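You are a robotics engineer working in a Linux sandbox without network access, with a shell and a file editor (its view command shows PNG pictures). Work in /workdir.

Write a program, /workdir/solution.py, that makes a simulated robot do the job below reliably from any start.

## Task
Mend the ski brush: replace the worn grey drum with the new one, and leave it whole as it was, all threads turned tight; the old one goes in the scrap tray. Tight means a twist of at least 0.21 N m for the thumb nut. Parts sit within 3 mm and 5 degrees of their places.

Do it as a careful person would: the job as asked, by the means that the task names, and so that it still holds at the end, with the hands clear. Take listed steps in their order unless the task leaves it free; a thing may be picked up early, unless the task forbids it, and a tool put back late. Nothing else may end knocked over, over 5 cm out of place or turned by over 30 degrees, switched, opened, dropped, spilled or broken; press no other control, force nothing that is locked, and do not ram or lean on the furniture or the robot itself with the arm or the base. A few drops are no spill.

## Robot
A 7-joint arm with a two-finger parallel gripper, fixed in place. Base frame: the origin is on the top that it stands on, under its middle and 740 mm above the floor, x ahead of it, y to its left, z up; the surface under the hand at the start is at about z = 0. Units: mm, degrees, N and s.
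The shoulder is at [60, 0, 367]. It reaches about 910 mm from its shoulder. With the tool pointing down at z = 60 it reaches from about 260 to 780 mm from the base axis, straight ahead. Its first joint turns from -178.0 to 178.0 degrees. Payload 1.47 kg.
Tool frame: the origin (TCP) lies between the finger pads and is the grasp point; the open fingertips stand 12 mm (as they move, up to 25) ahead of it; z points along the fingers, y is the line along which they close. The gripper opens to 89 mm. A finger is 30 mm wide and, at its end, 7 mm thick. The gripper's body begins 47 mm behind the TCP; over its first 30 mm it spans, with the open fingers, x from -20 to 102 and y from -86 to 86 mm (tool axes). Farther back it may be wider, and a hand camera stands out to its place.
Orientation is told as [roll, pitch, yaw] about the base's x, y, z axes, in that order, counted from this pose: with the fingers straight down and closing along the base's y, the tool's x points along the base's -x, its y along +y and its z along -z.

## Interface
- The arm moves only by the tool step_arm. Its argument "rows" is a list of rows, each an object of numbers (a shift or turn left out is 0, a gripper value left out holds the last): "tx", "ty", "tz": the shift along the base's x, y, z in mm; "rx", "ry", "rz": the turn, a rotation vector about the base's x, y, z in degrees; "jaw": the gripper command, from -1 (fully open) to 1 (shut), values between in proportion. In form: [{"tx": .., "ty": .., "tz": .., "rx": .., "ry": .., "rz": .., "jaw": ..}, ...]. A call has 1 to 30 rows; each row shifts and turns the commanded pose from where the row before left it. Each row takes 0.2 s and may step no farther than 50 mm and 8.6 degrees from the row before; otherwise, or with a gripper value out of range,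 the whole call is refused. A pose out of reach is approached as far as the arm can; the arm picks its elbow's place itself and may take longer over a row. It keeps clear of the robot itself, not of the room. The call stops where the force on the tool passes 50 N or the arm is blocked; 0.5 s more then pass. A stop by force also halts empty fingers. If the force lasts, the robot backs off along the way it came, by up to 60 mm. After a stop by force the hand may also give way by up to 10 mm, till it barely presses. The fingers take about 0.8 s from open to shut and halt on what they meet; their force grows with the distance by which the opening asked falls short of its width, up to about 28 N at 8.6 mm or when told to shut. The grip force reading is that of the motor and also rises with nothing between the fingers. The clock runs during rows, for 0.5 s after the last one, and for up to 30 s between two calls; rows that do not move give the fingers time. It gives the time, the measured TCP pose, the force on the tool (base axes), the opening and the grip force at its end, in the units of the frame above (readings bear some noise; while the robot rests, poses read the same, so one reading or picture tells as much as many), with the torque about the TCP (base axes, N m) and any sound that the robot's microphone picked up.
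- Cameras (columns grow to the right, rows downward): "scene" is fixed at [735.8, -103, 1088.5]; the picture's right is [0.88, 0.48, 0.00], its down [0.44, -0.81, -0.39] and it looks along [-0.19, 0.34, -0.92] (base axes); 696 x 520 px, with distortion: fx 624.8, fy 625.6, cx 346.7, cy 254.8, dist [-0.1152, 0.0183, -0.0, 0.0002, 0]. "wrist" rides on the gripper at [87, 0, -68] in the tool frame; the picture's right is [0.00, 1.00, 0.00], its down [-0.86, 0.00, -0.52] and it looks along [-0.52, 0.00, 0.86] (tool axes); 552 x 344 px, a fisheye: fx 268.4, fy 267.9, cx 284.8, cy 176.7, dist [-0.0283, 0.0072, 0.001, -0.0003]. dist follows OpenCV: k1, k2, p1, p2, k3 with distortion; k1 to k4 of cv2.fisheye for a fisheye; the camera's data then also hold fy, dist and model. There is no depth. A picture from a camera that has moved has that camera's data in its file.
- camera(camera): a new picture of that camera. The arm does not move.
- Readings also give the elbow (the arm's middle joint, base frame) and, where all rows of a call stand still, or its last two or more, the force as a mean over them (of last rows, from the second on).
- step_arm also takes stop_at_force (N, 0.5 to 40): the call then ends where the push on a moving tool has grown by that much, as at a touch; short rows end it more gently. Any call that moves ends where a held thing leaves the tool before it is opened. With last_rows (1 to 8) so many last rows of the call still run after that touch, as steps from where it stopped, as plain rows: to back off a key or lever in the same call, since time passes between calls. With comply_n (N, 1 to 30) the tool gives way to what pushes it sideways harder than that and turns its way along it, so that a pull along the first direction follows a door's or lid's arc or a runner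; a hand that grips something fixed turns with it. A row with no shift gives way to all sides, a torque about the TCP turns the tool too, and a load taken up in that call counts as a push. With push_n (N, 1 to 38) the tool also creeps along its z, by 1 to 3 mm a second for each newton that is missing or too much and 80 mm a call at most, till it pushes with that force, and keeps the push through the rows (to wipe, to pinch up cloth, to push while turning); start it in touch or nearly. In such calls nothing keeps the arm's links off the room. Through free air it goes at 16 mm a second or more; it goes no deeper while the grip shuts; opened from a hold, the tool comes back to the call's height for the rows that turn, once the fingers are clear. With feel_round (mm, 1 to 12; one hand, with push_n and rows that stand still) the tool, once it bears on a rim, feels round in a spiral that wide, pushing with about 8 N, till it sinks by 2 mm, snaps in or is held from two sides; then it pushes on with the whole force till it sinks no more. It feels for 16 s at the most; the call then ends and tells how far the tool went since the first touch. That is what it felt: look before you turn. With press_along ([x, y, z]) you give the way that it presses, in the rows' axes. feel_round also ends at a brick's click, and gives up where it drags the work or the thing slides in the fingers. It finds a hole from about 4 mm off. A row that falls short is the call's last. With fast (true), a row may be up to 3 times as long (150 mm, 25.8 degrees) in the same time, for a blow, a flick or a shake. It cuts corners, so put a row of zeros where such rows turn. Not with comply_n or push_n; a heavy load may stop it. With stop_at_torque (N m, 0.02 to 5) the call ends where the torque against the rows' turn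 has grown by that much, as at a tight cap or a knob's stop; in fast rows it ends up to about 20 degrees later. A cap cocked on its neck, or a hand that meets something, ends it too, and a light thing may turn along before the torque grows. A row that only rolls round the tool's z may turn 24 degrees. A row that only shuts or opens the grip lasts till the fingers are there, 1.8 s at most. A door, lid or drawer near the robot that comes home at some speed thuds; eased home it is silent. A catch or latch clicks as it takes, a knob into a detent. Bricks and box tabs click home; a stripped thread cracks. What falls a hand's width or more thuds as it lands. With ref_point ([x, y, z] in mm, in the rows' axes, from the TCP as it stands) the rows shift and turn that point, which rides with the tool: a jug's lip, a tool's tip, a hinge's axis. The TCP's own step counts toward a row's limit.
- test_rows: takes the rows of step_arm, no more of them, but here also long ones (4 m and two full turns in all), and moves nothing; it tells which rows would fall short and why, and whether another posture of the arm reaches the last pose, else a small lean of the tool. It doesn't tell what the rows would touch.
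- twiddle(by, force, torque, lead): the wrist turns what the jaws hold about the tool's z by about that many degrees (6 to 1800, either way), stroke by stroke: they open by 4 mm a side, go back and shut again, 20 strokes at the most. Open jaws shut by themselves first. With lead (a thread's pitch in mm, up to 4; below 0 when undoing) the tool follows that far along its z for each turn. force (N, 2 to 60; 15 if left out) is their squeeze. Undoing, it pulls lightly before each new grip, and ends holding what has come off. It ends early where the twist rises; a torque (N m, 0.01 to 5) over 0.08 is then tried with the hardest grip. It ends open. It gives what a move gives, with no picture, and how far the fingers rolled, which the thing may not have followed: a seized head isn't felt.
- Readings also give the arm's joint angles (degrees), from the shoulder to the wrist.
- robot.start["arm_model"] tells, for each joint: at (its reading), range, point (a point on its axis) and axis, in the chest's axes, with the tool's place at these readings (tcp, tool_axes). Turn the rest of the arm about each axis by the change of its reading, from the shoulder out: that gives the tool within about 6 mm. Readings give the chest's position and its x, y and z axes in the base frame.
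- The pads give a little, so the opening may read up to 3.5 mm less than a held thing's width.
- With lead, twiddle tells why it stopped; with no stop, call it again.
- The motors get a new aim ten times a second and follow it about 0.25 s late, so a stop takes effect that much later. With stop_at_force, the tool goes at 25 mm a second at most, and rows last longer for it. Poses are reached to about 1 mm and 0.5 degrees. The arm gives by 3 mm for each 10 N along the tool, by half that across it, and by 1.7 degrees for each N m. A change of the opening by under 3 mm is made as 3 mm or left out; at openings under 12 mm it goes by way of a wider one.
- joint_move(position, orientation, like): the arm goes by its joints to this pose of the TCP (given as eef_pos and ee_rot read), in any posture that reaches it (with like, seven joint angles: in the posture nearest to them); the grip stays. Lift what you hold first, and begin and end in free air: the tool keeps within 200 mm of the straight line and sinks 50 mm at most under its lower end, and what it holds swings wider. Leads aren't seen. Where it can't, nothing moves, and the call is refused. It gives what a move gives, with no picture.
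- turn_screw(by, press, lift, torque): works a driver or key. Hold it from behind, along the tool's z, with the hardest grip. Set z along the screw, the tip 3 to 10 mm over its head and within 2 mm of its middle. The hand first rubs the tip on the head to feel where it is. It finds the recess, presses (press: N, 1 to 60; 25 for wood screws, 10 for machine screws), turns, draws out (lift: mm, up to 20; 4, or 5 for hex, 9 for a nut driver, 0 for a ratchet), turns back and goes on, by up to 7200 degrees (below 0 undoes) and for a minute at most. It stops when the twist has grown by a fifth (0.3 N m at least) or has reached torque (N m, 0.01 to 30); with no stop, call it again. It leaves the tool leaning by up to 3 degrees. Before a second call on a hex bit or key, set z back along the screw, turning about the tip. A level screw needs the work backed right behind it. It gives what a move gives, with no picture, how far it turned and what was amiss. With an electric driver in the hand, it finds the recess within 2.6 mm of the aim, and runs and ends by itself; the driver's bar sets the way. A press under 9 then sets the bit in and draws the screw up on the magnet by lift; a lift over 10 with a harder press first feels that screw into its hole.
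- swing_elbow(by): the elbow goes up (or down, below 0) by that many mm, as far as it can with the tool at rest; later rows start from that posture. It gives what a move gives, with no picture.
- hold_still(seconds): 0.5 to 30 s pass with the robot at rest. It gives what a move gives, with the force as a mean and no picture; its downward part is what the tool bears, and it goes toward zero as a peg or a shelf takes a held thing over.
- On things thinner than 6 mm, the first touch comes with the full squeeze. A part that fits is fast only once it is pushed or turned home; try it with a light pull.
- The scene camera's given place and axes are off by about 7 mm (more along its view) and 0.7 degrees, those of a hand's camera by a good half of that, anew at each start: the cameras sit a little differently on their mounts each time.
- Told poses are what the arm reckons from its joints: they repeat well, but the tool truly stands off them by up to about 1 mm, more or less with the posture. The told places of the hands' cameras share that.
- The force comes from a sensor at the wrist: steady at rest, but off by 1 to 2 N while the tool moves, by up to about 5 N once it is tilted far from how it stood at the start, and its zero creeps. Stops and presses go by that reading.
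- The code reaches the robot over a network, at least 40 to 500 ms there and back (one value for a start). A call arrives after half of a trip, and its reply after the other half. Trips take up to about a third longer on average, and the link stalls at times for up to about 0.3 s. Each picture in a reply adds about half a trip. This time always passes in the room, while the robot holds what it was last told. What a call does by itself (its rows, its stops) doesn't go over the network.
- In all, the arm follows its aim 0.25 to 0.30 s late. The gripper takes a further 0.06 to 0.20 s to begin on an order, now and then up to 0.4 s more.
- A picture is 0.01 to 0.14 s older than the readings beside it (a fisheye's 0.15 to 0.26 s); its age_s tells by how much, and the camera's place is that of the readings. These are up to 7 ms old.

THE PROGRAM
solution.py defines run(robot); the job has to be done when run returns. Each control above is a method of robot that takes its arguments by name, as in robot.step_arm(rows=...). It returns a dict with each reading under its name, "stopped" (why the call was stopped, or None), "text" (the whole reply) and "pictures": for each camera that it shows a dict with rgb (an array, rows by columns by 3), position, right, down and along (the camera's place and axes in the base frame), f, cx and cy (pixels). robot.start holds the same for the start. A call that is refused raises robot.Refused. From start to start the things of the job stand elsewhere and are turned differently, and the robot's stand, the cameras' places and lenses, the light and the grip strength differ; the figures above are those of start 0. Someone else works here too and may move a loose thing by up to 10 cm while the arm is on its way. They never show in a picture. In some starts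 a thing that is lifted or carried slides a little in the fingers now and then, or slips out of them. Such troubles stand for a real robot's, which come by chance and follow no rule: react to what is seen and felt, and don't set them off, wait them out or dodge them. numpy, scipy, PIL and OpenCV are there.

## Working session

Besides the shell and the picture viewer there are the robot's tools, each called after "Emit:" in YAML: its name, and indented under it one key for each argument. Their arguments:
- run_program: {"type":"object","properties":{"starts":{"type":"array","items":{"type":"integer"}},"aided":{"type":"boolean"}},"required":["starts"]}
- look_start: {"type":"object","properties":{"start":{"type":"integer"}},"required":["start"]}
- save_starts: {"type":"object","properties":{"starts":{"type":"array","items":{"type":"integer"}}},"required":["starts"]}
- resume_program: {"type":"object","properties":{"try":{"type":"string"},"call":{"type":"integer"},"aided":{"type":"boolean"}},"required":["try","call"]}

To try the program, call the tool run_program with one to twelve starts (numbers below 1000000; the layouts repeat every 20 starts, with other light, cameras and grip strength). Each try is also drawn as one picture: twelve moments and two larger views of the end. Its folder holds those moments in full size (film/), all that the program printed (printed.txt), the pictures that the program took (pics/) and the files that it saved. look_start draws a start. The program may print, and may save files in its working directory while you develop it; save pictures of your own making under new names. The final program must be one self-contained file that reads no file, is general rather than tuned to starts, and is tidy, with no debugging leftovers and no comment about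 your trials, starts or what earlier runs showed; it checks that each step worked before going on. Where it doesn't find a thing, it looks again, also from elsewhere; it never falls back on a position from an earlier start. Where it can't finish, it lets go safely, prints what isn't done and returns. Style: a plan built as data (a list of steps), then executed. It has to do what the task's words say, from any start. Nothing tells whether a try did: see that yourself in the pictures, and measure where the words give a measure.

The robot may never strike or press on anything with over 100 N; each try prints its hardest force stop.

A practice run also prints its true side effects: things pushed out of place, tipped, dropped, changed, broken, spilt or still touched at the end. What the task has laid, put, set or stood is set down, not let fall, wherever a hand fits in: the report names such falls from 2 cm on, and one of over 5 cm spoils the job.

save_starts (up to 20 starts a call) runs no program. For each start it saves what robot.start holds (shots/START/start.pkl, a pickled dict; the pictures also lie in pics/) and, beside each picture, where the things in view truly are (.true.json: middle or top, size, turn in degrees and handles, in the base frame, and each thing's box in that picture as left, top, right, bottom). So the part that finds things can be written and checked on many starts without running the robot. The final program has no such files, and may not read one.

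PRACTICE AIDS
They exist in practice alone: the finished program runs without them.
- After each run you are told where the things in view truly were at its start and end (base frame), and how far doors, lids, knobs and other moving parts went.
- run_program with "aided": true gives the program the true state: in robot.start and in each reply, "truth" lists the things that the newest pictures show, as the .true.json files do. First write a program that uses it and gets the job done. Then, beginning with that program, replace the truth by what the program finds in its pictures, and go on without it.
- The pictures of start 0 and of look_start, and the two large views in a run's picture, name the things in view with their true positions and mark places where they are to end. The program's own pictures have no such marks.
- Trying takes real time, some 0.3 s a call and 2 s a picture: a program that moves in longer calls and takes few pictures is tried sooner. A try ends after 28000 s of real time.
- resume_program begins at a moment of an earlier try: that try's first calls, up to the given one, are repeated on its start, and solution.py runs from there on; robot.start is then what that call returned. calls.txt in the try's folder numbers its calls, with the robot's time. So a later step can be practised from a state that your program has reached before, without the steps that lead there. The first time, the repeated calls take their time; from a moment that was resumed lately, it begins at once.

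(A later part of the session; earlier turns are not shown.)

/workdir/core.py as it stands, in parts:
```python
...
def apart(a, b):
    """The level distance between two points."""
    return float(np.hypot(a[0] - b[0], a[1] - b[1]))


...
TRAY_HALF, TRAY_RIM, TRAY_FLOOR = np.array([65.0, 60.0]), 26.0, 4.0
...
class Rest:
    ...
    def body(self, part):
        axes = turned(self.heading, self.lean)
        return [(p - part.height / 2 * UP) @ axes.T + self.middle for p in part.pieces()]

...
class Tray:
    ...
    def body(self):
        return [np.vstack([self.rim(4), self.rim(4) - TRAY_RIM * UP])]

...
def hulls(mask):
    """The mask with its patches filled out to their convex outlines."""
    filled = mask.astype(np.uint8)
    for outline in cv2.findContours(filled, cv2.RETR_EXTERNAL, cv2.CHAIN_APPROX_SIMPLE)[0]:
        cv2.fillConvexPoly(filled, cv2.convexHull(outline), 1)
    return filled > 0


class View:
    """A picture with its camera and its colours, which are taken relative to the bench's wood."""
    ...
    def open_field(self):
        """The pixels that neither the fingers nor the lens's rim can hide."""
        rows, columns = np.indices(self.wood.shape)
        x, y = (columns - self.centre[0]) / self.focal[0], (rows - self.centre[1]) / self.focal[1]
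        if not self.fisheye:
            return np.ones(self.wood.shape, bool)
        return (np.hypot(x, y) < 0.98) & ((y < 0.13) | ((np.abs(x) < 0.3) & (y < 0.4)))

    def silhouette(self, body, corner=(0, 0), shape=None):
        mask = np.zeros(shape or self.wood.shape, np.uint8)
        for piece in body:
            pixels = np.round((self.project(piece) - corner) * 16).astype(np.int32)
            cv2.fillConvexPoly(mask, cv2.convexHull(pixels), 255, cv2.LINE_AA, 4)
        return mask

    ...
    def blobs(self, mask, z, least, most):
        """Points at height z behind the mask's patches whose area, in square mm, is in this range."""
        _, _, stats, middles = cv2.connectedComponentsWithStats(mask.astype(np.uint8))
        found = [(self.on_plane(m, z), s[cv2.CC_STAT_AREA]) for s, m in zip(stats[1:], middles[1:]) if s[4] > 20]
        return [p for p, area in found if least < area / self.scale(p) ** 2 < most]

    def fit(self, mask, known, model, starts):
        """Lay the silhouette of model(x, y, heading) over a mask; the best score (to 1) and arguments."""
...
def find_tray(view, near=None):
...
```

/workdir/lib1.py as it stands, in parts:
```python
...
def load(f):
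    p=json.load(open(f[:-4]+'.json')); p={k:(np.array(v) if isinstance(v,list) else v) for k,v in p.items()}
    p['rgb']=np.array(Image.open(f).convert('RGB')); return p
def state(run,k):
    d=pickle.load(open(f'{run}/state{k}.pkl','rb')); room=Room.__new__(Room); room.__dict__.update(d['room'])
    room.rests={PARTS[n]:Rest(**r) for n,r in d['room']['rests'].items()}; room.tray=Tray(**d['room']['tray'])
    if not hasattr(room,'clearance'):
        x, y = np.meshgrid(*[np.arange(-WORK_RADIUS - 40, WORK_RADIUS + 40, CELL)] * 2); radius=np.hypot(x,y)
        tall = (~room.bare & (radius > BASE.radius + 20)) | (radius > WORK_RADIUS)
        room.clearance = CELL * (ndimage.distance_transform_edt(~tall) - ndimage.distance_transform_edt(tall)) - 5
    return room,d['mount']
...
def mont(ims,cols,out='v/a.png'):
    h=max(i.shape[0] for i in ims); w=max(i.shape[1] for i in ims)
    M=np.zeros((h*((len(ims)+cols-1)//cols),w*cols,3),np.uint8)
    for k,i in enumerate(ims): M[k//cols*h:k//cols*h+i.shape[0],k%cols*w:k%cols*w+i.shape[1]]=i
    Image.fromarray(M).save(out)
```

```bash
cd /workdir && cat src/p3_hand.py src/p4_room.py; cat src/dev.py src/x_drop.py
```

```text
# ---------------------------------------------------------------- the hand

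FINGERS_DOWN = np.diag([-1.0, 1.0, -1.0])
WIDEST = 88.8
ROW_KEYS = ("tx", "ty", "tz", "rx", "ry", "rz")
SHOULDER = np.array([60.0, 0.0, 367.0])
WRIST = 247.0           # how far the wrist lies behind the TCP
ARM = 688.0             # the wrist's greatest distance from the shoulder that leaves the elbow bent
REACH = (275.0, 650.0)  # level distances from the shoulder at which the upright hand turns freely


def bearing(point):
    """The heading of a point from the shoulder."""
    return np.degrees(np.arctan2(point[1] - SHOULDER[1], point[0] - SHOULDER[0]))


def from_shoulder(distance, heading, z):
    return at_height(SHOULDER + distance * level(heading), z)


def within_reach(point):
    return from_shoulder(np.clip(apart(point, SHOULDER), *REACH), bearing(point), point[2])


@dataclass(frozen=True, eq=False)
class Pose:
    """The TCP, the heading in which the hand camera looks, and the fingers' tilt toward that heading."""
    point: np.ndarray
    yaw: float
    tilt: float = 0.0

    @property
    def axes(self):
        return turned(self.yaw, -self.tilt) @ FINGERS_DOWN

    @property
    def turn(self):
        """The yaw counted from the arm's bearing; the wrist allows nearly 0 to 360."""
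        return self.yaw - bearing(self.point)

    @property
    def strain(self):
        """How much the tilt bends the wrist toward its ends, from 0 to 1."""
        return abs(np.sin(np.radians(self.tilt))) * np.cos(np.radians(self.turn)) ** 2

    @property
    def overreach(self):
        return max(np.linalg.norm(self.point - WRIST * self.axes[:, 2] - SHOULDER) - ARM, 0.0)

    def drawn_in(self):
        return replace(self, point=self.point - self.overreach * level(bearing(self.point)))

    def at(self, z):
        return replace(self, point=at_height(self.point, z))

    def differs(self, other):
        return np.abs([*(self.point - other.point), self.yaw - other.yaw, self.tilt - other.tilt]).max() > 0.2

    def resembles(self, other):
        return (apart(self.point, other.point) < 15 and abs(wrap(self.yaw - other.yaw)) < 25
                and abs(self.tilt - other.tilt) < 10)

    def way_to(self, goal):
        """The corners of the way to a goal; a hand that has to change its tilt makes the journey upright."""
        upright = [Pose(within_reach(pose.point), pose.yaw) for pose in (self, goal)]
        return [self, *upright, goal] if abs(goal.tilt - self.tilt) > 10 else [self, goal]

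    def steps_to(self, goal, step, turn):
        """Poses on an arc round the shoulder up to the goal, no more than step and turn apart."""
        start, end = np.array([(apart(pose.point, SHOULDER), bearing(pose.point), pose.point[2], pose.yaw, pose.tilt)
                               for pose in (self, goal)])
        out, about, up, yaw, tilt = end - start
        length = np.linalg.norm([out, np.radians(about) * max(start[0], end[0]), up])
        count = int(np.ceil(max(length / step, np.hypot(yaw, tilt) / turn, 1)))
        return [Pose(from_shoulder(*row[:3]), *row[3:]) for row in np.linspace(start, end, count + 1)[1:]]


def facing(point, yaw, tilt=0.0):
    """The pose with this heading, wound into the wrist's range."""
    return Pose(point, bearing(point) + (yaw - bearing(point)) % 360, tilt)


class Hand:
    """Moves the arm, and keeps track of the commanded pose and of the part in the fingers."""

    def __init__(self, robot):
        self.robot, self.load, self.gripped = robot, None, 0.0
        self.point, self.axes = np.zeros(3), FINGERS_DOWN
        self._read(robot.start, 1.0)

    @property
    def pose(self):
        guess = bearing(self.point) + 180 - self.reading["joint angles"][6]
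        yaw = guess + wrap(np.degrees(np.arctan2(-self.axes[0, 1], self.axes[1, 1])) - guess)
        return Pose(self.point, yaw, np.degrees(np.arctan2(self.axes[:, 2] @ level(yaw), -self.axes[2, 2])))

    @property
    def holding(self):
        return self.load is not None and self.reading["opening"] > 0.6 * self.gripped

    @property
    def twist(self):
        return self.reading["moment"][2]

    @property
    def wound(self):
        """Whether the shoulder or the wrist has swung over into a posture in which it turns less freely."""
        swivel, _, upper_roll, _, lower_roll, bend, _ = self.reading["joint angles"]
        return abs(swivel - bearing(self.point)) > 60 or abs(upper_roll) > 100 or abs(lower_roll) > 80 or bend < 0

    def _read(self, reply, trust):
        """Take a reply, and draw the commanded pose toward the measured one by this share."""
        self.reading = reply
        measured = Rotation.from_euler("xyz", reply["ee_rot"], degrees=True).as_matrix() @ FINGERS_DOWN
        error = Rotation.from_matrix(measured @ self.axes.T).as_rotvec()
        self.axes = Rotation.from_rotvec(trust * error).as_matrix() @ self.axes
        self.point = self.point + trust * (np.array(reply["eef_pos"]) - self.point)

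    def _rows(self, poses, step, turn):
        last, axes, rows = self.pose, self.axes, []
        for goal in poses:
            for pose in last.steps_to(goal, step, turn) if goal.differs(last) else []:
                spin = Rotation.from_matrix(pose.axes @ axes.T).as_rotvec(degrees=True)
                rows.append(np.r_[pose.point - last.point, spin])
                last, axes = pose, pose.axes
        return rows

    def _send(self, rows, **guard):
        """Run the rows; True if the guard ended them. Any other stop is trouble."""
        rows = np.reshape(rows, (-1, 6))
        rows[:, :3] = np.diff(np.round(np.cumsum(rows[:, :3], axis=0), 1), axis=0, prepend=0)  # shifts go in tenths
        for index in range(0, len(rows), 30):
            batch = rows[index:index + 30]
            reply = self.robot.step_arm(rows=[dict(zip(ROW_KEYS, row.tolist())) for row in batch], **guard)
            stop, shift = reply["stopped"] or "", batch[:, :3].sum(0)
            if "row's line" in stop:
                shift *= (reply["eef_pos"] - self.point) @ shift / max(shift @ shift, 1e-9)
            self.point = self.point + shift
            for row in batch:
                self.axes = Rotation.from_rotvec(row[3:], degrees=True).as_matrix() @ self.axes
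            astray = np.linalg.norm(reply["eef_pos"] - self.point) > 8 + 0.4 * np.linalg.norm(reply["wrist_force"])
            self._read(reply, 1.0 if astray or (stop and "row's line" not in stop) else 0.08)
            if "left the tool" in stop:
                self.rest()
            if self.load and not self.holding:
                raise Trouble(f"the {self.load.name} slipped out of the fingers")
            if guard and "asked" in stop:
                return True
            if stop or astray:
                raise Trouble(f"the arm did not get there: {stop or 'out of reach'}")
        return False

    def move(self, poses):
        self._send(self._rows(poses, 45.0, 7.5))

    def reaches(self, poses):
        few = poses[::-(len(poses) // 16 + 1)][::-1]
        rows = [dict(zip(ROW_KEYS, row.tolist())) for row in self._rows(few, 300.0, 60.0)]
        return not rows or "would fall short" not in self.robot.test_rows(rows=rows)["text"]

    def unfold(self, pose):
        """Go by the joints, through free air, into a posture with the elbow up."""
        orientation = Rotation.from_matrix(pose.axes @ FINGERS_DOWN).as_euler("xyz", degrees=True)
        like = [float(bearing(pose.point)), 0, 0, 115, 0, 70, float(180 - pose.turn)]
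        reply = self.robot.joint_move(position=pose.point.tolist(), orientation=orientation.tolist(), like=like)
        self.point, self.axes = pose.point, pose.axes
        self._read(reply, float(np.linalg.norm(reply["eef_pos"] - pose.point) > 3))

    def feel(self, z, force, step=4.0):
        """Go straight up or down to z; True if a push of this force ended that sooner."""
        rise = z - self.point[2]
        count = max(int(np.ceil(abs(rise) / step)), 1)
        return self._send([np.array([0, 0, rise / count, 0, 0, 0])] * count, stop_at_force=force)

    def feel_round(self):
        """Press down lightly and circle till what is held sinks over what it bears on."""
        self._read(self.robot.step_arm(rows=[{}] * 2, push_n=8, feel_round=5, press_along=[0, 0, -1]), 1.0)

    def roll(self, angle, step=20.0, lead=0.0, **guard):
        """Turn the upright hand, anticlockwise from above, following a thread of this lead."""
        count = max(int(np.ceil(abs(angle) / step)), 1)
        return self._send([np.array([0, 0, lead / 360, 0, 0, 1]) * angle / count] * count, **guard)

    def rest(self):
        """Let the arm settle; the mean force on the tool."""
        self._read(self.robot.hold_still(seconds=0.5), 0.0)
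        return np.array(self.reading["wrist_force"])

    def open(self, width):
        self.load, width = None, min(width, WIDEST)
        if abs(self.reading["opening"] - width) > 3:
            self._read(self.robot.step_arm(rows=[{"jaw": 1 - 2 * width / WIDEST}]), 0.0)

    def shut_on(self, part, least, most):
        self._read(self.robot.step_arm(rows=[{"jaw": 1.0}, {}]), 0.0)
        self.gripped = self.reading["opening"]
        if not least < self.gripped < most:
            raise Trouble(f"the fingers missed the {part.name}")
        self.load = part


# ---------------------------------------------------------------- the bench and what stands on it

WORK_RADIUS = 540.0     # round the brush; all beyond counts as taken
TALL = 270.0            # the height allowed for things that are no part of the job
WALL_TINT = 0.05        # the wooden wall is ruddier than the bench by more than this
SHADE = 8.0             # how far the deep shade round a thing reaches
CELL = 2.0

# The hand as balls (x, y, z, radius) in the tool's axes: fingers as they shut, knuckles, body, camera, wrist.
BALLS = np.array([(x, y, z, 12) for x in (-5, 5) for y in (-44, -22, 22, 44) for z in (-10, 8)]
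                 + [(0, y, -42, 20) for y in (-66, 66)]
                 + [(5, y, -76, 30) for y in (-30, 0, 30)]
                 + [(x, y, -90, 22) for x in (50, 84) for y in (-10, 10)]
                 + [(-38, 0, -108, 28), (90, 0, -120, 26)]
                 + [(0, 0, -z, 56) for z in (130, 180, 230, 280)], float)

# The edge of the robot's own plate, which overhangs the bench, as posts (x, y, radius, top).
PLATE = [(x, y + 44, 12.0, 104.0) for x, y in rectangle((123.0, 166.0), 20)]


class Room:
    """Where the bench is bare, and the things on it as upright posts (x, y, radius, top)."""

    def __init__(self, brush, tray, rests, views):
        self.brush, self.tray, self.rests = brush, tray, rests
        x, y = np.meshgrid(*[np.arange(-WORK_RADIUS - 40, WORK_RADIUS + 40, CELL)] * 2)
        ground, radius = brush + np.dstack([x, y, 0 * x]), np.hypot(x, y)
        bare = np.linalg.norm((ground - rests[NEW].middle)[..., :2], axis=-1) < NEW.radius + 15
        excess = np.zeros(x.shape)
        for view in views:
            bare |= view.sample((view.wood | view.red) & view.open_field(), ground) > 0.9
            wood = view.sample(view.wood & view.open_field(), ground) > 0.9
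            tint = view.sample(view.ruddiness, ground)
            excess += wood * (tint - np.median(tint[wood & (radius < 300)]) - WALL_TINT)
        wall = ndimage.binary_opening((excess > 0) & (radius > 350), iterations=10)
        labels, _ = ndimage.label(~ndimage.binary_opening(~bare | wall, iterations=5, border_value=1))
        taken = labels != np.bincount(labels[labels > 0]).argmax()
        self.origin, self.bare = ground[0, 0], ~taken
        tall = (taken & (radius > BASE.radius + 20)) | (radius > WORK_RADIUS)
        self.clearance = CELL * (ndimage.distance_transform_edt(~tall) - ndimage.distance_transform_edt(tall)) - 5

    def posts(self, but):
        posts = PLATE + [(*p[:2], 6.0, TRAY_RIM) for p in self.tray.rim(10)]
        posts += [(*rest.middle[:2], part.radius + 8 * bool(rest.lean), rest.top(part))
                  for part, rest in self.rests.items() if part is not but and not self.on_shaft(rest.middle)]
        if but is not SHAFT:
            posts += [(*self.brush[:2], radius, top) for _, top, radius in (*BASE.shape, (0, SHAFT_TIP + 12, 28))]
        return np.array(posts)

    def on_shaft(self, point):
        return apart(point, self.brush) < 15

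    def _spans(self, centres, but):
        """The level distances from these points to what is tall and to the posts' sides, and the tops of these."""
        posts, cells = self.posts(but), (centres - self.origin)[:, 1::-1].T / CELL
        clearance = ndimage.map_coordinates(self.clearance, cells, order=0, mode="nearest")
        spans = np.linalg.norm(centres[:, None, :2] - posts[:, :2], axis=-1) - posts[:, 2]
        return np.column_stack([clearance, spans]), np.r_[TALL, posts[:, 3]]

    def space(self, point, but):
        """The free width of bench round a point."""
        return self._spans(point[None], but)[0].min()

    def gap(self, pose, but):
        """The least distance between the hand and the things round it."""
        centres = pose.point + BALLS[:, :3] @ pose.axes.T
        spans, tops = self._spans(centres, but)
        rises = centres[:, 2:] - tops
        distances = np.where((spans > 0) & (rises > 0), np.hypot(spans, rises), np.maximum(spans, rises))
        return (distances - BALLS[:, 3:]).min()

    def lowest(self, pose, load=None, margin=14.0):
        """The least height of the TCP at which the hand and its load pass over everything."""
        offsets, radii = BALLS[:, :3] @ pose.axes.T, BALLS[:, 3:] + margin
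        spans, tops = self._spans(pose.point + offsets, load)
        heights = tops + np.sqrt(np.maximum(radii ** 2 - np.maximum(spans, 0) ** 2, 0)) - offsets[:, 2:]
        least = heights[spans < radii].max(initial=60.0)
        if load:
            spans, tops = self._spans(pose.point[None], load)
            least = max(least, tops[spans[0] < load.radius + 2 * margin].max(initial=5.0) + load.hold + SLIDE)
        return least

    def field(self, view):
        """The pixels that look at bench which was bare, or at the tray."""
        field, pixels = view.open_field(), np.indices(view.wood.shape)[::-1].transpose(1, 2, 0)
        for z in (0.0, 35.0):
            x, y, _ = np.float32((view.on_plane(pixels, z) - self.origin) / CELL).transpose(2, 0, 1)
            field &= cv2.remap(self.bare.astype(np.uint8), x, y, cv2.INTER_NEAREST) > 0
        return field

    def explained(self, view, but):
        """The pixels that show the brush, the other parts, or the deep shade round them."""
        bodies = [piece + self.brush for piece in SHAFT.pieces()]
        bodies += [piece for part, rest in self.rests.items() if part is not but for piece in rest.body(part)]
        covered = view.silhouette(bodies) > 0
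        shade = ndimage.distance_transform_edt(~covered) < SHADE * view.scale(self.brush)
        shade |= view.silhouette([piece + self.brush for piece in BASE.pieces()]) > 0
        return covered | (shade & view.dark)




# ================================================================ development harness (not in the final file)
import sys as _sys, time as _time, pickle as _pickle, traceback as _tb, functools as _ft
np.set_printoptions(precision=1, suppress=True, linewidth=220)
_real_run = run
_NAMES = {'thumb nut': 'nut', 'brush grip': 'grip', 'white nylon drum': 'white', 'worn grey drum': 'old', 'new drum': 'new'}
_LOG = open('log.txt', 'w')
_S = dict(n=0, depth=0, t=0, pic=0)
def _log(*a): print('  ' * _S['depth'], *a, file=_LOG, flush=True)
def _truth(r):
    return ' '.join(f"{_NAMES[t['name']]}{t['centre']}y{t.get('yaw')}t{t.get('tilt')}" for t in r.get('truth') or [] if t['name'] in _NAMES)
class _Proxy:
    def __init__(s, rb): s._rb = rb; s.start = rb.start; s.Refused = rb.Refused
    def __getattr__(s, name):
        def call(**k):
            _S['n'] += 1
            try: r = getattr(s._rb, name)(**k)
            except s.Refused as e:
                _log('#', _S['n'], name, 'REFUSED', e, k); raise
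            o = {a: b for a, b in k.items() if a != 'rows'}
            if 'rows' in k: o['n'] = len(k['rows'])
            if name == 'camera':
                _S['pic'] += 1; _log('#', _S['n'], 'camera', k['camera'], 'pic', _S['pic'], _truth(r))
            elif name == 'test_rows':
                if 'would fall short' in r['text']: _log('#', _S['n'], 'test', r['text'][:200])
            else:
                _S['t'] = r['time_s']
                _log('#', _S['n'], name[:5], o, 't', r['time_s'], r['eef_pos'], r['ee_rot'], 'F', r['wrist_force'], 'Mz', r['moment'][2], 'op', r['opening'], 'J', [round(j) for j in r['joint angles']], (r['stopped'] or '')[:110])
                if 'feel_round' in k: _log(r['text'])
                if 'sound' in r['text'] or 'heard' in r['text']: _log('   SOUND', [l for l in r['text'].split('\n') if 'sound' in l or 'heard' in l])
            return r
        return call
def _fmt(x):
    if isinstance(x, Part): return x.name
    if isinstance(x, Pose): return f'Pose({x.point} d{x.turn:.0f} t{x.tilt:.0f})'
    if isinstance(x, Rest): return f'Rest({x.middle} l{x.lean} h{x.heading:.0f} c{x.corner if x.corner is None else round(x.corner, 1)})'
    if isinstance(x, tuple): return '(' + ', '.join(map(_fmt, x)) + ')'
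    if isinstance(x, (View, Job)): return ''
    if isinstance(x, float): return f'{x:.1f}'
    return str(x)[:80]
def _trace(f, quiet=False):
    @_ft.wraps(f)
    def g(*a, **k):
        if not quiet: _log('>', f.__name__, *map(_fmt, a))
        _S['depth'] += 1
        try: r = f(*a, **k)
        except Exception as e:
            _S['depth'] -= 1; _log('<!', f.__name__, repr(e)); raise
        _S['depth'] -= 1
        if r is not None or quiet: _log('<', f.__name__, _fmt(r))
        return r
    return g
for _n in ('unwind', 'find', 'examine', 'feel_stack', 'grasp', 'lift', 'release', 'set_down', 'grasp_anyhow', 'centre', 'put_right', 'unscrew', 'lower', 'recover', 'over_tray', 'carry_to_shaft'):
    if hasattr(Job, _n): setattr(Job, _n, _trace(getattr(Job, _n)))
for _n in ('tighten', 'spot', 'on_thread', 'parking', 'at_shaft'):
    if hasattr(Job, _n): setattr(Job, _n, _trace(getattr(Job, _n), True))
calibrate = _trace(calibrate, True)
_PARTS = {p.name: p for p in (OLD, NEW, WHITE, GRIP, NUT)}
def _dump(job, name):
    if not job.room: return
    room = dict(job.room.__dict__); room['rests'] = {p.name: r.__dict__ for p, r in room['rests'].items()}; room['tray'] = room['tray'].__dict__
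    _pickle.dump(dict(room=room, mount=job.mount, seated=[p.name for p in job.seated], corner=job.corner, point=job.hand.point, axes=job.hand.axes, n=_S['n']), open(name, 'wb'))
def _load(robot, name):
    d = _pickle.load(open(name, 'rb')); job = Job(robot); job.mount = d['mount']; job.corner = d['corner']; job.seated = {_PARTS[n] for n in d['seated']}
    job.hand.point, job.hand.axes = d['point'], d['axes']; job.room = Room.__new__(Room); job.room.__dict__.update(d['room'])
    job.room.rests = {_PARTS[n]: Rest(**r) for n, r in d['room']['rests'].items()}; job.room.tray = Tray(**d['room']['tray']); _S['n'] = d['n']
    return job
def _saving(k, f):
    def g(job, part):
        if ('saved', k) not in _S: _S['saved', k] = 1; _dump(job, f'state{k}.pkl'); _log('STEP', k, 'after call', _S['n'])
        return f(job, part)
    return g
PLAN[:] = [(w, _saving(k, _trace(s)), p) for k, (w, s, p) in enumerate(PLAN)]
def run(robot):
    t0 = _time.process_time()
    try: _real_run(_Proxy(robot))
    except Exception:
        _log(_tb.format_exc()); print('CRASH', _tb.format_exc()[-400:])
    print('t', _S['t'], 'calls', _S['n'], 'pics', _S['pic'], 'cpu', round(_time.process_time() - t0))

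# ---- fault injection: let go of held parts on the way
_rng = None
_left = {}
_plain_move = Hand.move
def _dropping_move(self, poses):
    part = self.load
    key = (part and part.name, _S.get('step'))
    if part and len(poses) > 3 and _left.setdefault(key, int(_rng.random() < _P)) > 0:
        _left[key] -= 1
        rows = self._rows(poses, 45.0, 7.5)
        heights = self.point[2] + np.cumsum([r[2] for r in rows])
        weights = np.where(heights > 150, 2.0, 1.0); weights[-1] = 0
        k = _rng.choice(len(rows), p=weights / weights.sum())
        if k: self._send(rows[:k])
        _log('INJECT drop', part.name, self.point)
        try:
            self.robot.step_arm(rows=[{**dict(zip(ROW_KEYS, (0.4 * rows[k]).tolist())), 'jaw': 1 - 2 * min(self.gripped + 12, 88) / WIDEST}] * 2 + [{}] * 2)
        except self.robot.Refused: pass
        self._read(self.robot.step_arm(rows=[{'jaw': 1.0}, {}]), 1.0)
        if not self.holding:
            print('injected', part.name, 'z', round(self.point[2]))
            raise Trouble('dropped')
    _plain_move(self, poses)
Hand.move = _dropping_move
def _stepping(k, f):
    def g(job, part):
        _S['step'] = k
        if k == 5 and _S['nocorner'] and 'done5' not in _S: job.corner = None; _S['done5'] = 1; print('corner forgotten')
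        return f(job, part)
    return g
PLAN[:] = [(w, _stepping(k, s), p) for k, (w, s, p) in enumerate(PLAN)]
_P = 0.75
_dev_run = run
def run(robot):
    global _rng
    _rng = np.random.default_rng(int(robot.start['pictures']['scene']['rgb'][::7, ::7].sum()))
    _S['nocorner'] = _rng.random() < 0.6
    _dev_run(robot)
```

```bash
cd /workdir && ls runs/024_start79 runs/024_start79/pics | head -80; grep -n "over_tray" -A14 runs/024_start79/log.txt | cut -c1-220 | head -70
```

```text
runs/024_start79:
calls.txt
film
film.png
log.txt
pics
printed.txt
solution.py
state1.pkl
state10.pkl
state2.pkl
state3.pkl
state4.pkl
state5.pkl
state6.pkl
state7.pkl
state8.pkl
state9.pkl

runs/024_start79/pics:
000_scene.json
000_scene.png
000_wrist.json
000_wrist.png
003_wrist.json
003_wrist.png
007_wrist.json
007_wrist.png
011_wrist.json
011_wrist.png
015_wrist.json
015_wrist.png
019_wrist.json
019_wrist.png
022_wrist.json
022_wrist.png
026_wrist.json
026_wrist.png
030_wrist.json
030_wrist.png
034_wrist.json
034_wrist.png
037_wrist.json
037_wrist.png
211_wrist.json
211_wrist.png
216_wrist.json
216_wrist.png
221_wrist.json
221_wrist.png
239_wrist.json
239_wrist.png
244_wrist.json
244_wrist.png
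251_wrist.json
251_wrist.png
259_wrist.json
259_wrist.png
265_wrist.json
265_wrist.png
277_wrist.json
277_wrist.png
283_wrist.json
283_wrist.png
285_wrist.json
285_wrist.png
289_wrist.json
289_wrist.png
293_wrist.json
293_wrist.png
298_wrist.json
298_wrist.png
305_wrist.json
305_wrist.png
312_wrist.json
312_wrist.png
345_wrist.json
345_wrist.png
350_wrist.json
350_wrist.png
212:   > over_tray  worn drum 37.0 42.0
213-     # 170 step_ {'n': 30} t 349.3 [-4.0, 297.0, 150.2] [0.1, -42.3, -33.3] F [-1.2, -1.6, -0.8] Mz 0.22 op 53.5 J [66, 27, 52, 130, -37, 80, -2] 
214-     # 171 step_ {'n': 1} t 350.7 [-7.6, 290.7, 147.1] [0.1, -41.8, -26.4] F [-0.8, -1.8, -0.9] Mz 0.22 op 53.5 J [66, 25, 54, 133, -40, 78, -4] 
215-     # 172 hold_ {'seconds': 0.5} t 352.1 [-7.9, 290.9, 147.3] [0.1, -41.7, -26.5] F [-1.0, -1.7, -1.2] Mz 0.22 op 53.5 J [66, 25, 54, 133, -40, 78, -4] 
216-     # 173 camera wrist pic 11 new[88.0, 408.0, 21.0]y-37.0t0 white[351.0, 389.0, 21.0]y-154.0t0 grip[322.0, 524.0, 26.0]y37.0t0 nut[269.0, 277.0, 9.0]y-95.0t0 old[-10.0, 292.0, 135.0]y-128.0t1
217-     # 176 step_ {'n': 13} t 358.0 [-23.0, 286.1, 146.8] [0.2, -42.0, -114.1] F [-0.5, -0.2, -1.1] Mz 0.04 op 53.5 J [49, 23, 44, 132, 4, 68, 28] 
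218-     # 177 hold_ {'seconds': 0.5} t 359.5 [-23.0, 286.1, 146.9] [0.2, -42.0, -114.0] F [-0.6, -0.1, -1.4] Mz 0.06 op 53.5 J [49, 23, 44, 132, 4, 68, 28] 
219-     # 178 camera wrist pic 12 new[88.0, 408.0, 21.0]y-37.0t0 white[351.0, 389.0, 21.0]y-154.0t0 grip[322.0, 524.0, 26.0]y37.0t0 nut[269.0, 277.0, 9.0]y-95.0t0 old[-23.0, 288.0, 135.0]y145.0t0
220-     # 181 step_ {'n': 13} t 365.7 [-4.1, 292.7, 147.0] [-0.1, -42.1, -27.6] F [-1.2, -1.6, -0.6] Mz 0.22 op 53.5 J [67, 25, 53, 133, -39, 78, -4] 
221-     # 182 hold_ {'seconds': 0.5} t 367.1 [-4.0, 292.8, 146.8] [-0.1, -42.1, -27.6] F [-1.1, -1.4, -0.6] Mz 0.2 op 53.5 J [67, 25, 53, 133, -39, 78, -4] 
222-     # 183 camera wrist pic 13 new[88.0, 408.0, 21.0]y-37.0t0 white[351.0, 389.0, 21.0]y-154.0t0 grip[322.0, 524.0, 26.0]y37.0t0 nut[269.0, 277.0, 9.0]y-95.0t0 old[-6.0, 293.0, 135.0]y-129.0t0
223:   <! over_tray Trouble('the tray does not keep its place')
224- <! scrap Trouble('the tray does not keep its place')
225- > recover 
226-   > lift  worn drum
227-     # 184 step_ {'stop_at_force': 12.0, 'n': 3} t 369.9 [-3.9, 292.7, 161.7] [-0.1, -42.1, -27.6] F [-1.5, -1.1, -1.2] Mz 0.18 op 53.5 J [65, 23, 54, 133, -37, 80, -6] 
228-   < parking Pose([-145.9  424.7   33. ] d300 t42)
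229-   > set_down  worn drum Pose([-145.9  424.7   33. ] d300 t42) Rest([-145.9  424.7   21. ] l0.0 h0 cNone)
230-     # 187 step_ {'n': 12} t 374.7 [-146.4, 424.7, 67.9] [0.1, -41.8, 56.0] F [0.1, -1.5, 0.1] Mz 0.07 op 53.5 J [86, 42, 45, 129, -99, 64, -32] 
231-     # 188 step_ {'stop_at_force': 5.0, 'n': 17} t 378.7 [-146.0, 425.2, 33.6] [0.1, -41.8, 55.8] F [0.5, -1.8, 1.2] Mz 0.14 op 53.5 J [88, 48, 42, 126, -103, 66, -29] stopped in row 14: the force on the tool changed
232-     > release  worn drum Rest([-145.9  424.7   21. ] l0.0 h0 cNone)
233-       # 189 step_ {'n': 1} t 380.2 [-146.0, 425.2, 33.5] [0.1, -41.8, 55.8] F [0.3, -1.6, 0.7] Mz 0.11 op 77.5 J [88, 48, 42, 126, -103, 66, -29] 
234-       # 190 step_ {'n': 2} t 381.6 [-145.0, 424.6, 81.2] [0.1, -41.7, 55.8] F [0.2, -1.5, 0.5] Mz 0.08 op 77.5 J [84, 40, 47, 130, -97, 64, -33] 
235-   # 191 step_ {'n': 1} t 383.0 [-145.3, 424.8, 81.5] [0.1, -41.8, 55.8] F [0.1, -1.5, 0.4] Mz 0.08 op 88.8 J [84, 40, 47, 130, -97, 64, -33] 
236-   # 192 step_ {'n': 1} t 384.2 [-145.7, 424.5, 91.6] [0.1, -41.8, 55.8] F [0.7, -1.8, 0.2] Mz 0.14 op 88.8 J [83, 39, 48, 130, -96, 64, -34] 
237- > scrap  worn drum
--
264:   > over_tray  worn drum 31.0 0.0
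265-     # 216 step_ {'n': 14} t 430.0 [-22.8, 286.6, 141.1] [-0.2, -0.1, -93.7] F [-0.9, 0.0, -0.6] Mz -0.01 op 53.5 J [66, -12, 44, 163, 19, 27, 6] 
266-     # 217 hold_ {'seconds': 0.5} t 431.5 [-22.9, 286.9, 140.7] [-0.2, -0.1, -93.7] F [-0.8, -0.5, -0.5] Mz -0.01 op 53.5 J [66, -12, 45, 163, 19, 27, 6] 
267-     # 218 camera wrist pic 17 new[88.0, 408.0, 21.0]y-37.0t0 white[351.0, 389.0, 21.0]y-154.0t0 grip[322.0, 524.0, 26.0]y37.0t0 nut[269.0, 277.0, 9.0]y-95.0t0 old[-23.0, 287.0, 135.0]y-136.0t0
268-     # 221 step_ {'n': 1} t 434.7 [-7.3, 290.5, 140.6] [-0.1, -0.1, -87.2] F [-0.9, -0.6, -0.1] Mz -0.01 op 53.5 J [65, -11, 42, 163, 18, 26, -2] 
269-     # 222 hold_ {'seconds': 0.5} t 436.2 [-7.4, 290.6, 140.7] [-0.1, -0.1, -87.3] F [-0.9, -0.6, -0.3] Mz -0.01 op 53.5 J [65, -11, 42, 163, 18, 26, -2] 
270-     # 223 camera wrist pic 18 new[88.0, 408.0, 21.0]y-37.0t0 white[351.0, 389.0, 21.0]y-154.0t0 grip[322.0, 524.0, 26.0]y37.0t0 nut[269.0, 277.0, 9.0]y-95.0t0 old[-8.0, 291.0, 135.0]y-130.0t0
271:   < over_tray Pose([ -6.9 290.8  31. ] d170 t0)
272-   > set_down  worn drum Pose([ -6.9 290.8  31. ] d170 t0) Rest([ -6.9 290.8  25. ] l0 h0 cNone)
273-     # 225 step_ {'n': 3} t 439.4 [-6.7, 290.6, 88.9] [0.0, 0.2, -87.2] F [-0.5, -1.0, -0.3] Mz -0.01 op 53.5 J [58, 6, 40, 163, -20, 12, 24] 
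274-     # 226 step_ {'stop_at_force': 10.0, 'n': 5} t 441.4 [-6.6, 290.9, 66.1] [0.0, 0.2, -87.2] F [-0.2, -0.9, -0.6] Mz -0.02 op 53.5 J [69, 13, 25, 161, -38, 9, 38] 
275-     # 227 step_ {'stop_at_force': 5.0, 'n': 17} t 445.1 [-6.5, 291.2, 30.8] [-0.1, 0.2, -87.2] F [-0.7, -0.7, 0.5] Mz -0.01 op 53.5 J [85, 23, 6, 156, -55, 2, 53] stopped in row 14: the force on the tool changed by 
276-     > release  worn drum Rest([ -6.9 290.8  25. ] l0 h0 cNone)
277-       # 228 step_ {'n': 1} t 446.7 [-6.5, 291.2, 30.8] [-0.1, 0.1, -87.2] F [-0.8, -0.5, 0.2] Mz -0.01 op 77.5 J [85, 23, 6, 156, -55, 2, 53] 
278-       # 229 step_ {'n': 2} t 448.0 [-6.4, 290.5, 86.1] [0.1, 0.2, -87.2] F [-0.5, -0.7, 0.0] Mz -0.02 op 77.5 J [58, 8, 39, 163, -24, 12, 27] 
279-   > find  worn drum
280-     > examine  worn drum [ -6.9 290.8  25. ]
281-       # 230 step_ {'n': 1} t 449.6 [-6.6, 291.0, 85.9] [0.1, 0.2, -87.2] F [-0.6, -0.9, 0.2] Mz -0.02 op 88.8 J [58, 8, 39, 163, -24, 12, 27] 
282-       # 233 step_ {'n': 8} t 454.0 [-40.1, 260.2, 137.7] [-0.1, 0.0, -137.1] F [-0.9, -0.4, 0.5] Mz -0.01 op 88.8 J [102, -12, 10, 168, 5, 24, 64] 
283-       # 234 hold_ {'seconds': 0.5} t 455.4 [-40.1, 260.3, 137.6] [-0.1, 0.0, -137.0] F [-0.8, -0.4, 0.3] Mz -0.01 op 88.8 J [102, -12, 10, 168, 5, 24, 64] 
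284-       # 235 camera wrist pic 19 new[88.0, 408.0, 21.0]y-37.0t0 white[351.0, 389.0, 21.0]y-154.0t0 grip[322.0, 524.0, 26.0]y37.0t0 nut[269.0, 277.0, 9.0]y-95.0t0 old[-6.0, 292.0, 25.0]y-130.0t0
285-       < spot Rest([ -6.  291.9  25. ] l0 h0 c20.1)
```

```bash
cd /workdir && cat lib1.py; cat ed.py; cat lg.sh
```

```text
import sys, pickle, json, glob, re
from PIL import Image
exec(open('/workdir/core.py').read())
np.set_printoptions(precision=2, suppress=True, linewidth=200)
PARTS = {p.name: p for p in (OLD, NEW, WHITE, GRIP, NUT)}
SHORT = dict(old=OLD, new=NEW, white=WHITE, grip=GRIP, nut=NUT)
def load(f):
    p=json.load(open(f[:-4]+'.json')); p={k:(np.array(v) if isinstance(v,list) else v) for k,v in p.items()}
    p['rgb']=np.array(Image.open(f).convert('RGB')); return p
def state(run,k):
    d=pickle.load(open(f'{run}/state{k}.pkl','rb')); room=Room.__new__(Room); room.__dict__.update(d['room'])
    room.rests={PARTS[n]:Rest(**r) for n,r in d['room']['rests'].items()}; room.tray=Tray(**d['room']['tray'])
    if not hasattr(room,'clearance'):
        x, y = np.meshgrid(*[np.arange(-WORK_RADIUS - 40, WORK_RADIUS + 40, CELL)] * 2); radius=np.hypot(x,y)
        tall = (~room.bare & (radius > BASE.radius + 20)) | (radius > WORK_RADIUS)
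        room.clearance = CELL * (ndimage.distance_transform_edt(~tall) - ndimage.distance_transform_edt(tall)) - 5
    return room,d['mount']
def pics(run):
    """(file, step, truth dict, follows) for each picture the program took"""
    files=sorted(glob.glob(run+'/pics/*.png'),key=lambda f:int(f.split('/')[-1].split('_')[0]))
    files=[f for f in files if not f.split('/')[-1].startswith('000')]
    out=[];step=0;lines=open(run+'/log.txt').read().split('\n');part=None
    for i,l in enumerate(lines):
        m=re.match(r'\s*STEP (\d+)',l)
        if m: step=int(m[1])
        m=re.match(r'\s*> (examine|grasp|find)\s+(worn drum|new drum|white drum|grip|thumb nut)',l)
        if m: part=PARTS[m[2]]
        m=re.match(r'\s*# \d+ camera \w+ pic (\d+)',l)
        if m:
            tr={n:(np.array(eval(c)),float(y),float(t)) for n,c,y,t in re.findall(r'(\w+)(\[[^\]]*\])y(-?[\d.]+)t(\d+)',l)}
            out.append((files[int(m[1])-1],step,tr,part,lines[i+1].strip()))
    return out
def chan(v):
    logs = np.log(cv2.GaussianBlur(v.rgb, (0, 0), 0.7) + 8)
    rg, gb, light = logs[..., 0] - logs[..., 1], logs[..., 1] - logs[..., 2], logs.mean(-1)
    woody = (rg > 0.05) & (rg < 0.45) & (gb > 0.22) & (gb < 0.7) & (light > np.percentile(light, 50))
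    return [c - np.median(c[woody]) for c in (rg, gb, light)]
def mont(ims,cols,out='v/a.png'):
    h=max(i.shape[0] for i in ims); w=max(i.shape[1] for i in ims)
    M=np.zeros((h*((len(ims)+cols-1)//cols),w*cols,3),np.uint8)
    for k,i in enumerate(ims): M[k//cols*h:k//cols*h+i.shape[0],k%cols*w:k%cols*w+i.shape[1]]=i
    Image.fromarray(M).save(out)
def sub(f, a, b):
    f='/workdir/src/'+f
    s=open(f).read(); assert s.count(a)==1, (f, a, s.count(a)); open(f,'w').write(s.replace(a,b))
def span(f, a, b, new):
    f='/workdir/src/'+f
    s=open(f).read(); assert s.count(a)==1, (f,a,s.count(a)); i=s.index(a); j=s.index(b,i+1) if b else len(s)
    open(f,'w').write(s[:i]+new+s[j:])
M,V,H,R,J='p1_model.py','p2_view.py','p3_hand.py','p4_room.py','p5_job.py'
#!/bin/bash
# usage: lg.sh run_dir from_regex to_regex
awk -v a="$2" -v b="$3" '$0~a{f=1} f&&$0~b&&n>0{exit} f{print;n++}' $1/log.txt | grep -v "hold_\|^[a-z]" | sed -e 's/ J \[.*\] / /; s/step_ //; s/stopped in row/STOP/; s/the force on the tool changed.*/force/; s/the torque grew.*/torque/; s/stop_at_//; s/^ *//' -e "s/'//g" | cut -c1-${4:-170}
```

```bash
cd /workdir && cat > t30.py <<'E'
from lib1 import *
run='runs/024_start79'
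room,mount=state(run,4)
print(room.tray)
ims=[]
for n in ('211','216','221','239'):
    v=View(load(f'{run}/pics/{n}_wrist.png'),mount)
    t=find_tray(v,room.tray.middle); print(n,t)
    im=v.rgb.astype(np.uint8).copy()
    im2=im.copy(); im2[v.red&v.open_field()]=(255,0,255); im2[~v.open_field()]//=3
    if t:
        s=v.silhouette(t.body())>127
        e=s^ndimage.binary_erosion(s); im2[e]=(0,255,0)
    ims+= [im,im2]
mont(ims,2)
E
python t30.py
```

```text
Tray(middle=array([ -8.47, 291.05,   0.  ]), heading=np.float64(45.41155491354302))
211 Tray(middle=array([-23.19, 285.63,   0.  ]), heading=np.float64(136.19445070163005))
216 Tray(middle=array([ -4.24, 293.16,   0.  ]), heading=np.float64(45.63698684031215))
221 Tray(middle=array([-23.11, 287.04,   0.  ]), heading=np.float64(135.70767660159834))
239 None
```

View /workdir/v/a.png

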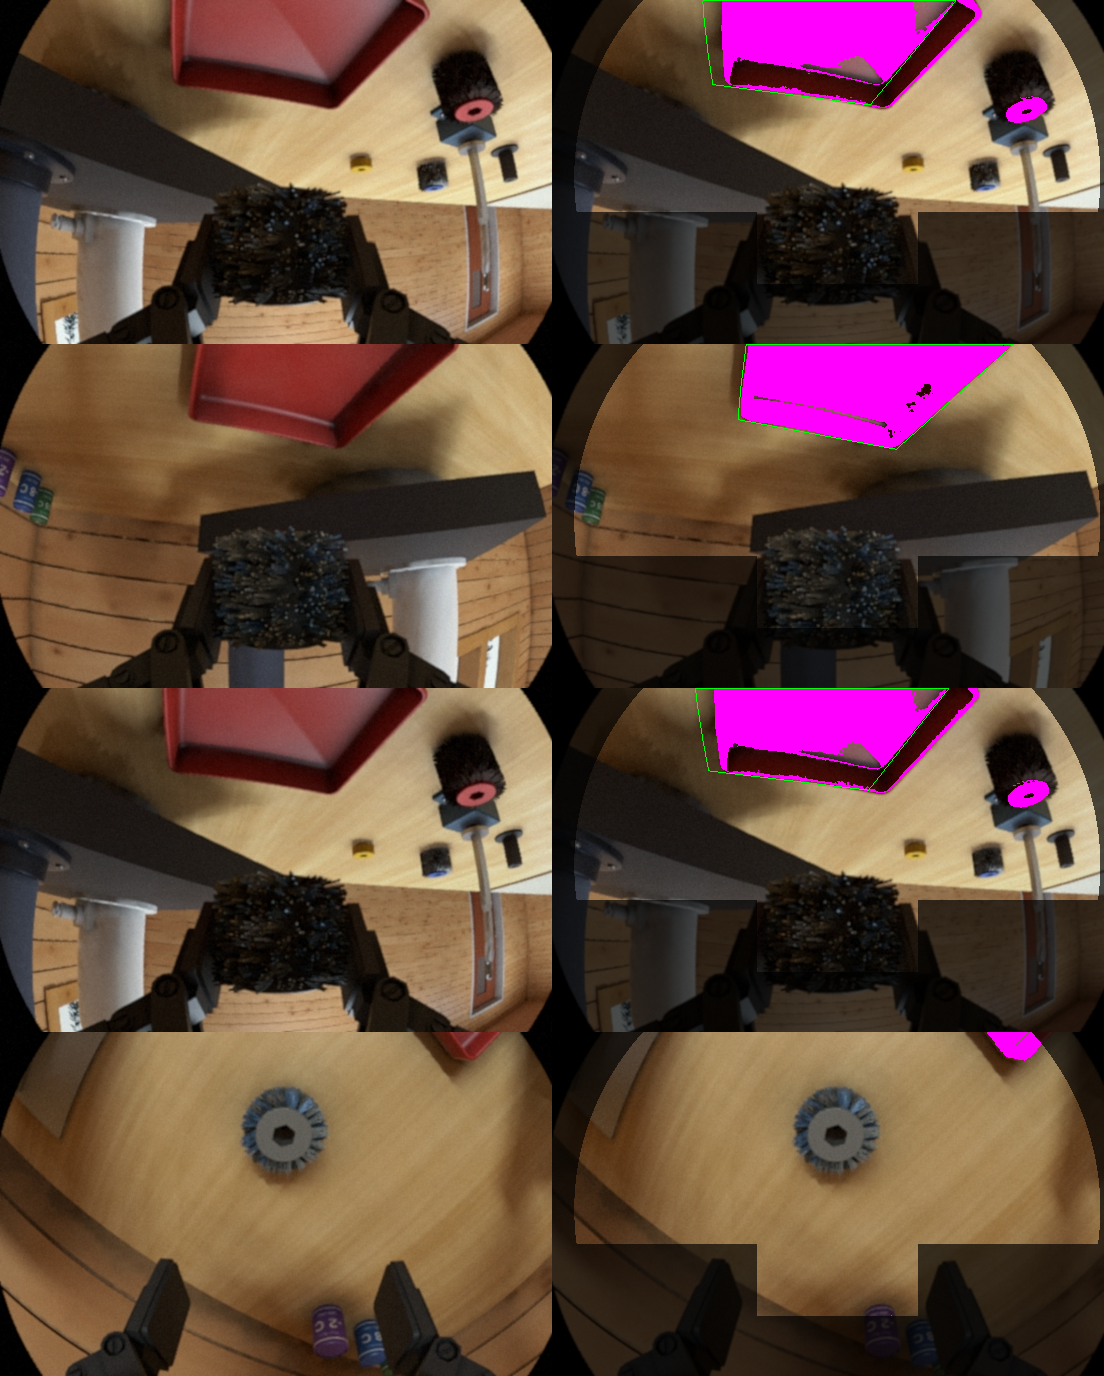

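```bash
cd /workdir && cat > t31.py <<'E'
from lib1 import *
from multiprocessing import Pool
def ft(view, mask, near=None):
    points = view.blobs(mask & view.open_field(), TRAY_RIM / 2, 3500, 26000)
    fits = [view.fit(mask, view.open_field(), lambda x, y, a: Tray(np.array([x, y, 0]), a).body(),
                     [(p[0], p[1], a) for a in (0.0, 45.0, 90.0, 135.0)])
            for p in points if near is None or apart(p, near) < 200]
    score, (x, y, heading) = max(fits, key=lambda f: f[0], default=(0, (0, 0, 0)))
    return (np.array([x, y, 0.0]), score) if score > 0.65 else None
def one(run):
    try: room,mount=state(run,10)
    except Exception: return []
    room1,_=state(run,1)
    out=[]
    for f in sorted(glob.glob(run+'/pics/*wrist.png')):
        if f.split('/')[-1].startswith('000'): continue
        v=View(load(f),mount)
        a=ft(v,v.red,room.tray.middle); b=ft(v,hulls(v.red)&v.reddish,room.tray.middle)
        e=lambda r: -1 if r is None else min(apart(r[0],room.tray.middle),apart(r[0],room1.tray.middle))
        if a or b: out.append((f,e(a),e(b)))
    return out
if __name__=='__main__':
    with Pool(8) as p: res=sum(p.map(one,sorted(glob.glob('runs/02[234]_start*'))),[])
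    A=np.array([r[1:] for r in res])
    for k in (0,1):
        x=A[:,k]; print(k,len(x),'none',(x<0).sum(),'pct',np.percentile(x[x>=0],[50,90,97,99,100]),(x>10).sum())
    for r in res:
        if max(r[1:])>10: print(r)
E
nproc; time python t31.py
```

```text
2
0 392 none 116 pct [ 1.09  3.86  6.74 16.89 21.5 ] 6
1 392 none 0 pct [ 1.16  2.82  4.88  8.38 56.34] 3
('runs/023_start53/pics/242_wrist.png', -1, 19.648204544170152)
('runs/023_start54/pics/177_wrist.png', 21.495695887522817, 0.6255473622729739)
('runs/023_start59/pics/201_wrist.png', 10.808345868867708, 2.129596734233069)
('runs/023_start61/pics/282_wrist.png', -1, 13.105673544603164)
('runs/023_start62/pics/178_wrist.png', 21.132790186621854, 1.1034456455197204)
('runs/024_start77/pics/252_wrist.png', -1, 56.34008748294799)
('runs/024_start79/pics/211_wrist.png', 15.679967914454837, 1.4243700845312488)
('runs/024_start79/pics/221_wrist.png', 15.1761150265759, 2.125268678895469)
('runs/024_start82/pics/178_wrist.png', 20.508207960529592, 1.9282802814992748)
real	1m41.626s
user	3m18.279s
sys	0m1.547s
```

```bash
cd /workdir && cat > t32.py <<'E'
from t31 import *
ims=[]
for f in ['runs/023_start53/pics/242_wrist.png','runs/023_start61/pics/282_wrist.png','runs/024_start77/pics/252_wrist.png']:
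    room,mount=state(f.split('/pics')[0],10)
    v=View(load(f),mount); m=hulls(v.red)&v.reddish
    print(ft(v,m,room.tray.middle), room.tray)
    im=v.rgb.astype(np.uint8).copy()
    im2=im.copy(); im2[m&v.open_field()]=(255,0,255); im2[~v.open_field()]//=3
    s=v.silhouette(room.tray.body())>127
    e=s^ndimage.binary_erosion(s); im2[e]=(0,255,0)
    ims+= [im,im2]
mont(ims,2)
E
python t32.py
```

```text
(array([189.41, 330.15,   0.  ]), np.float64(0.7522690892219543)) Tray(middle=array([200.54, 310.3 ,   0.  ]), heading=np.float64(179.621846912167))
(array([238.75, 321.07,   0.  ]), np.float64(0.6823830008506775)) Tray(middle=array([248.08, 311.57,   0.  ]), heading=np.float64(0.25586169475339543))
(array([ 239.06, -198.18,    0.  ]), np.float64(0.6520168781280518)) Tray(middle=array([ 209.81, -150.03,    0.  ]), heading=np.float64(89.73651597970135))
```

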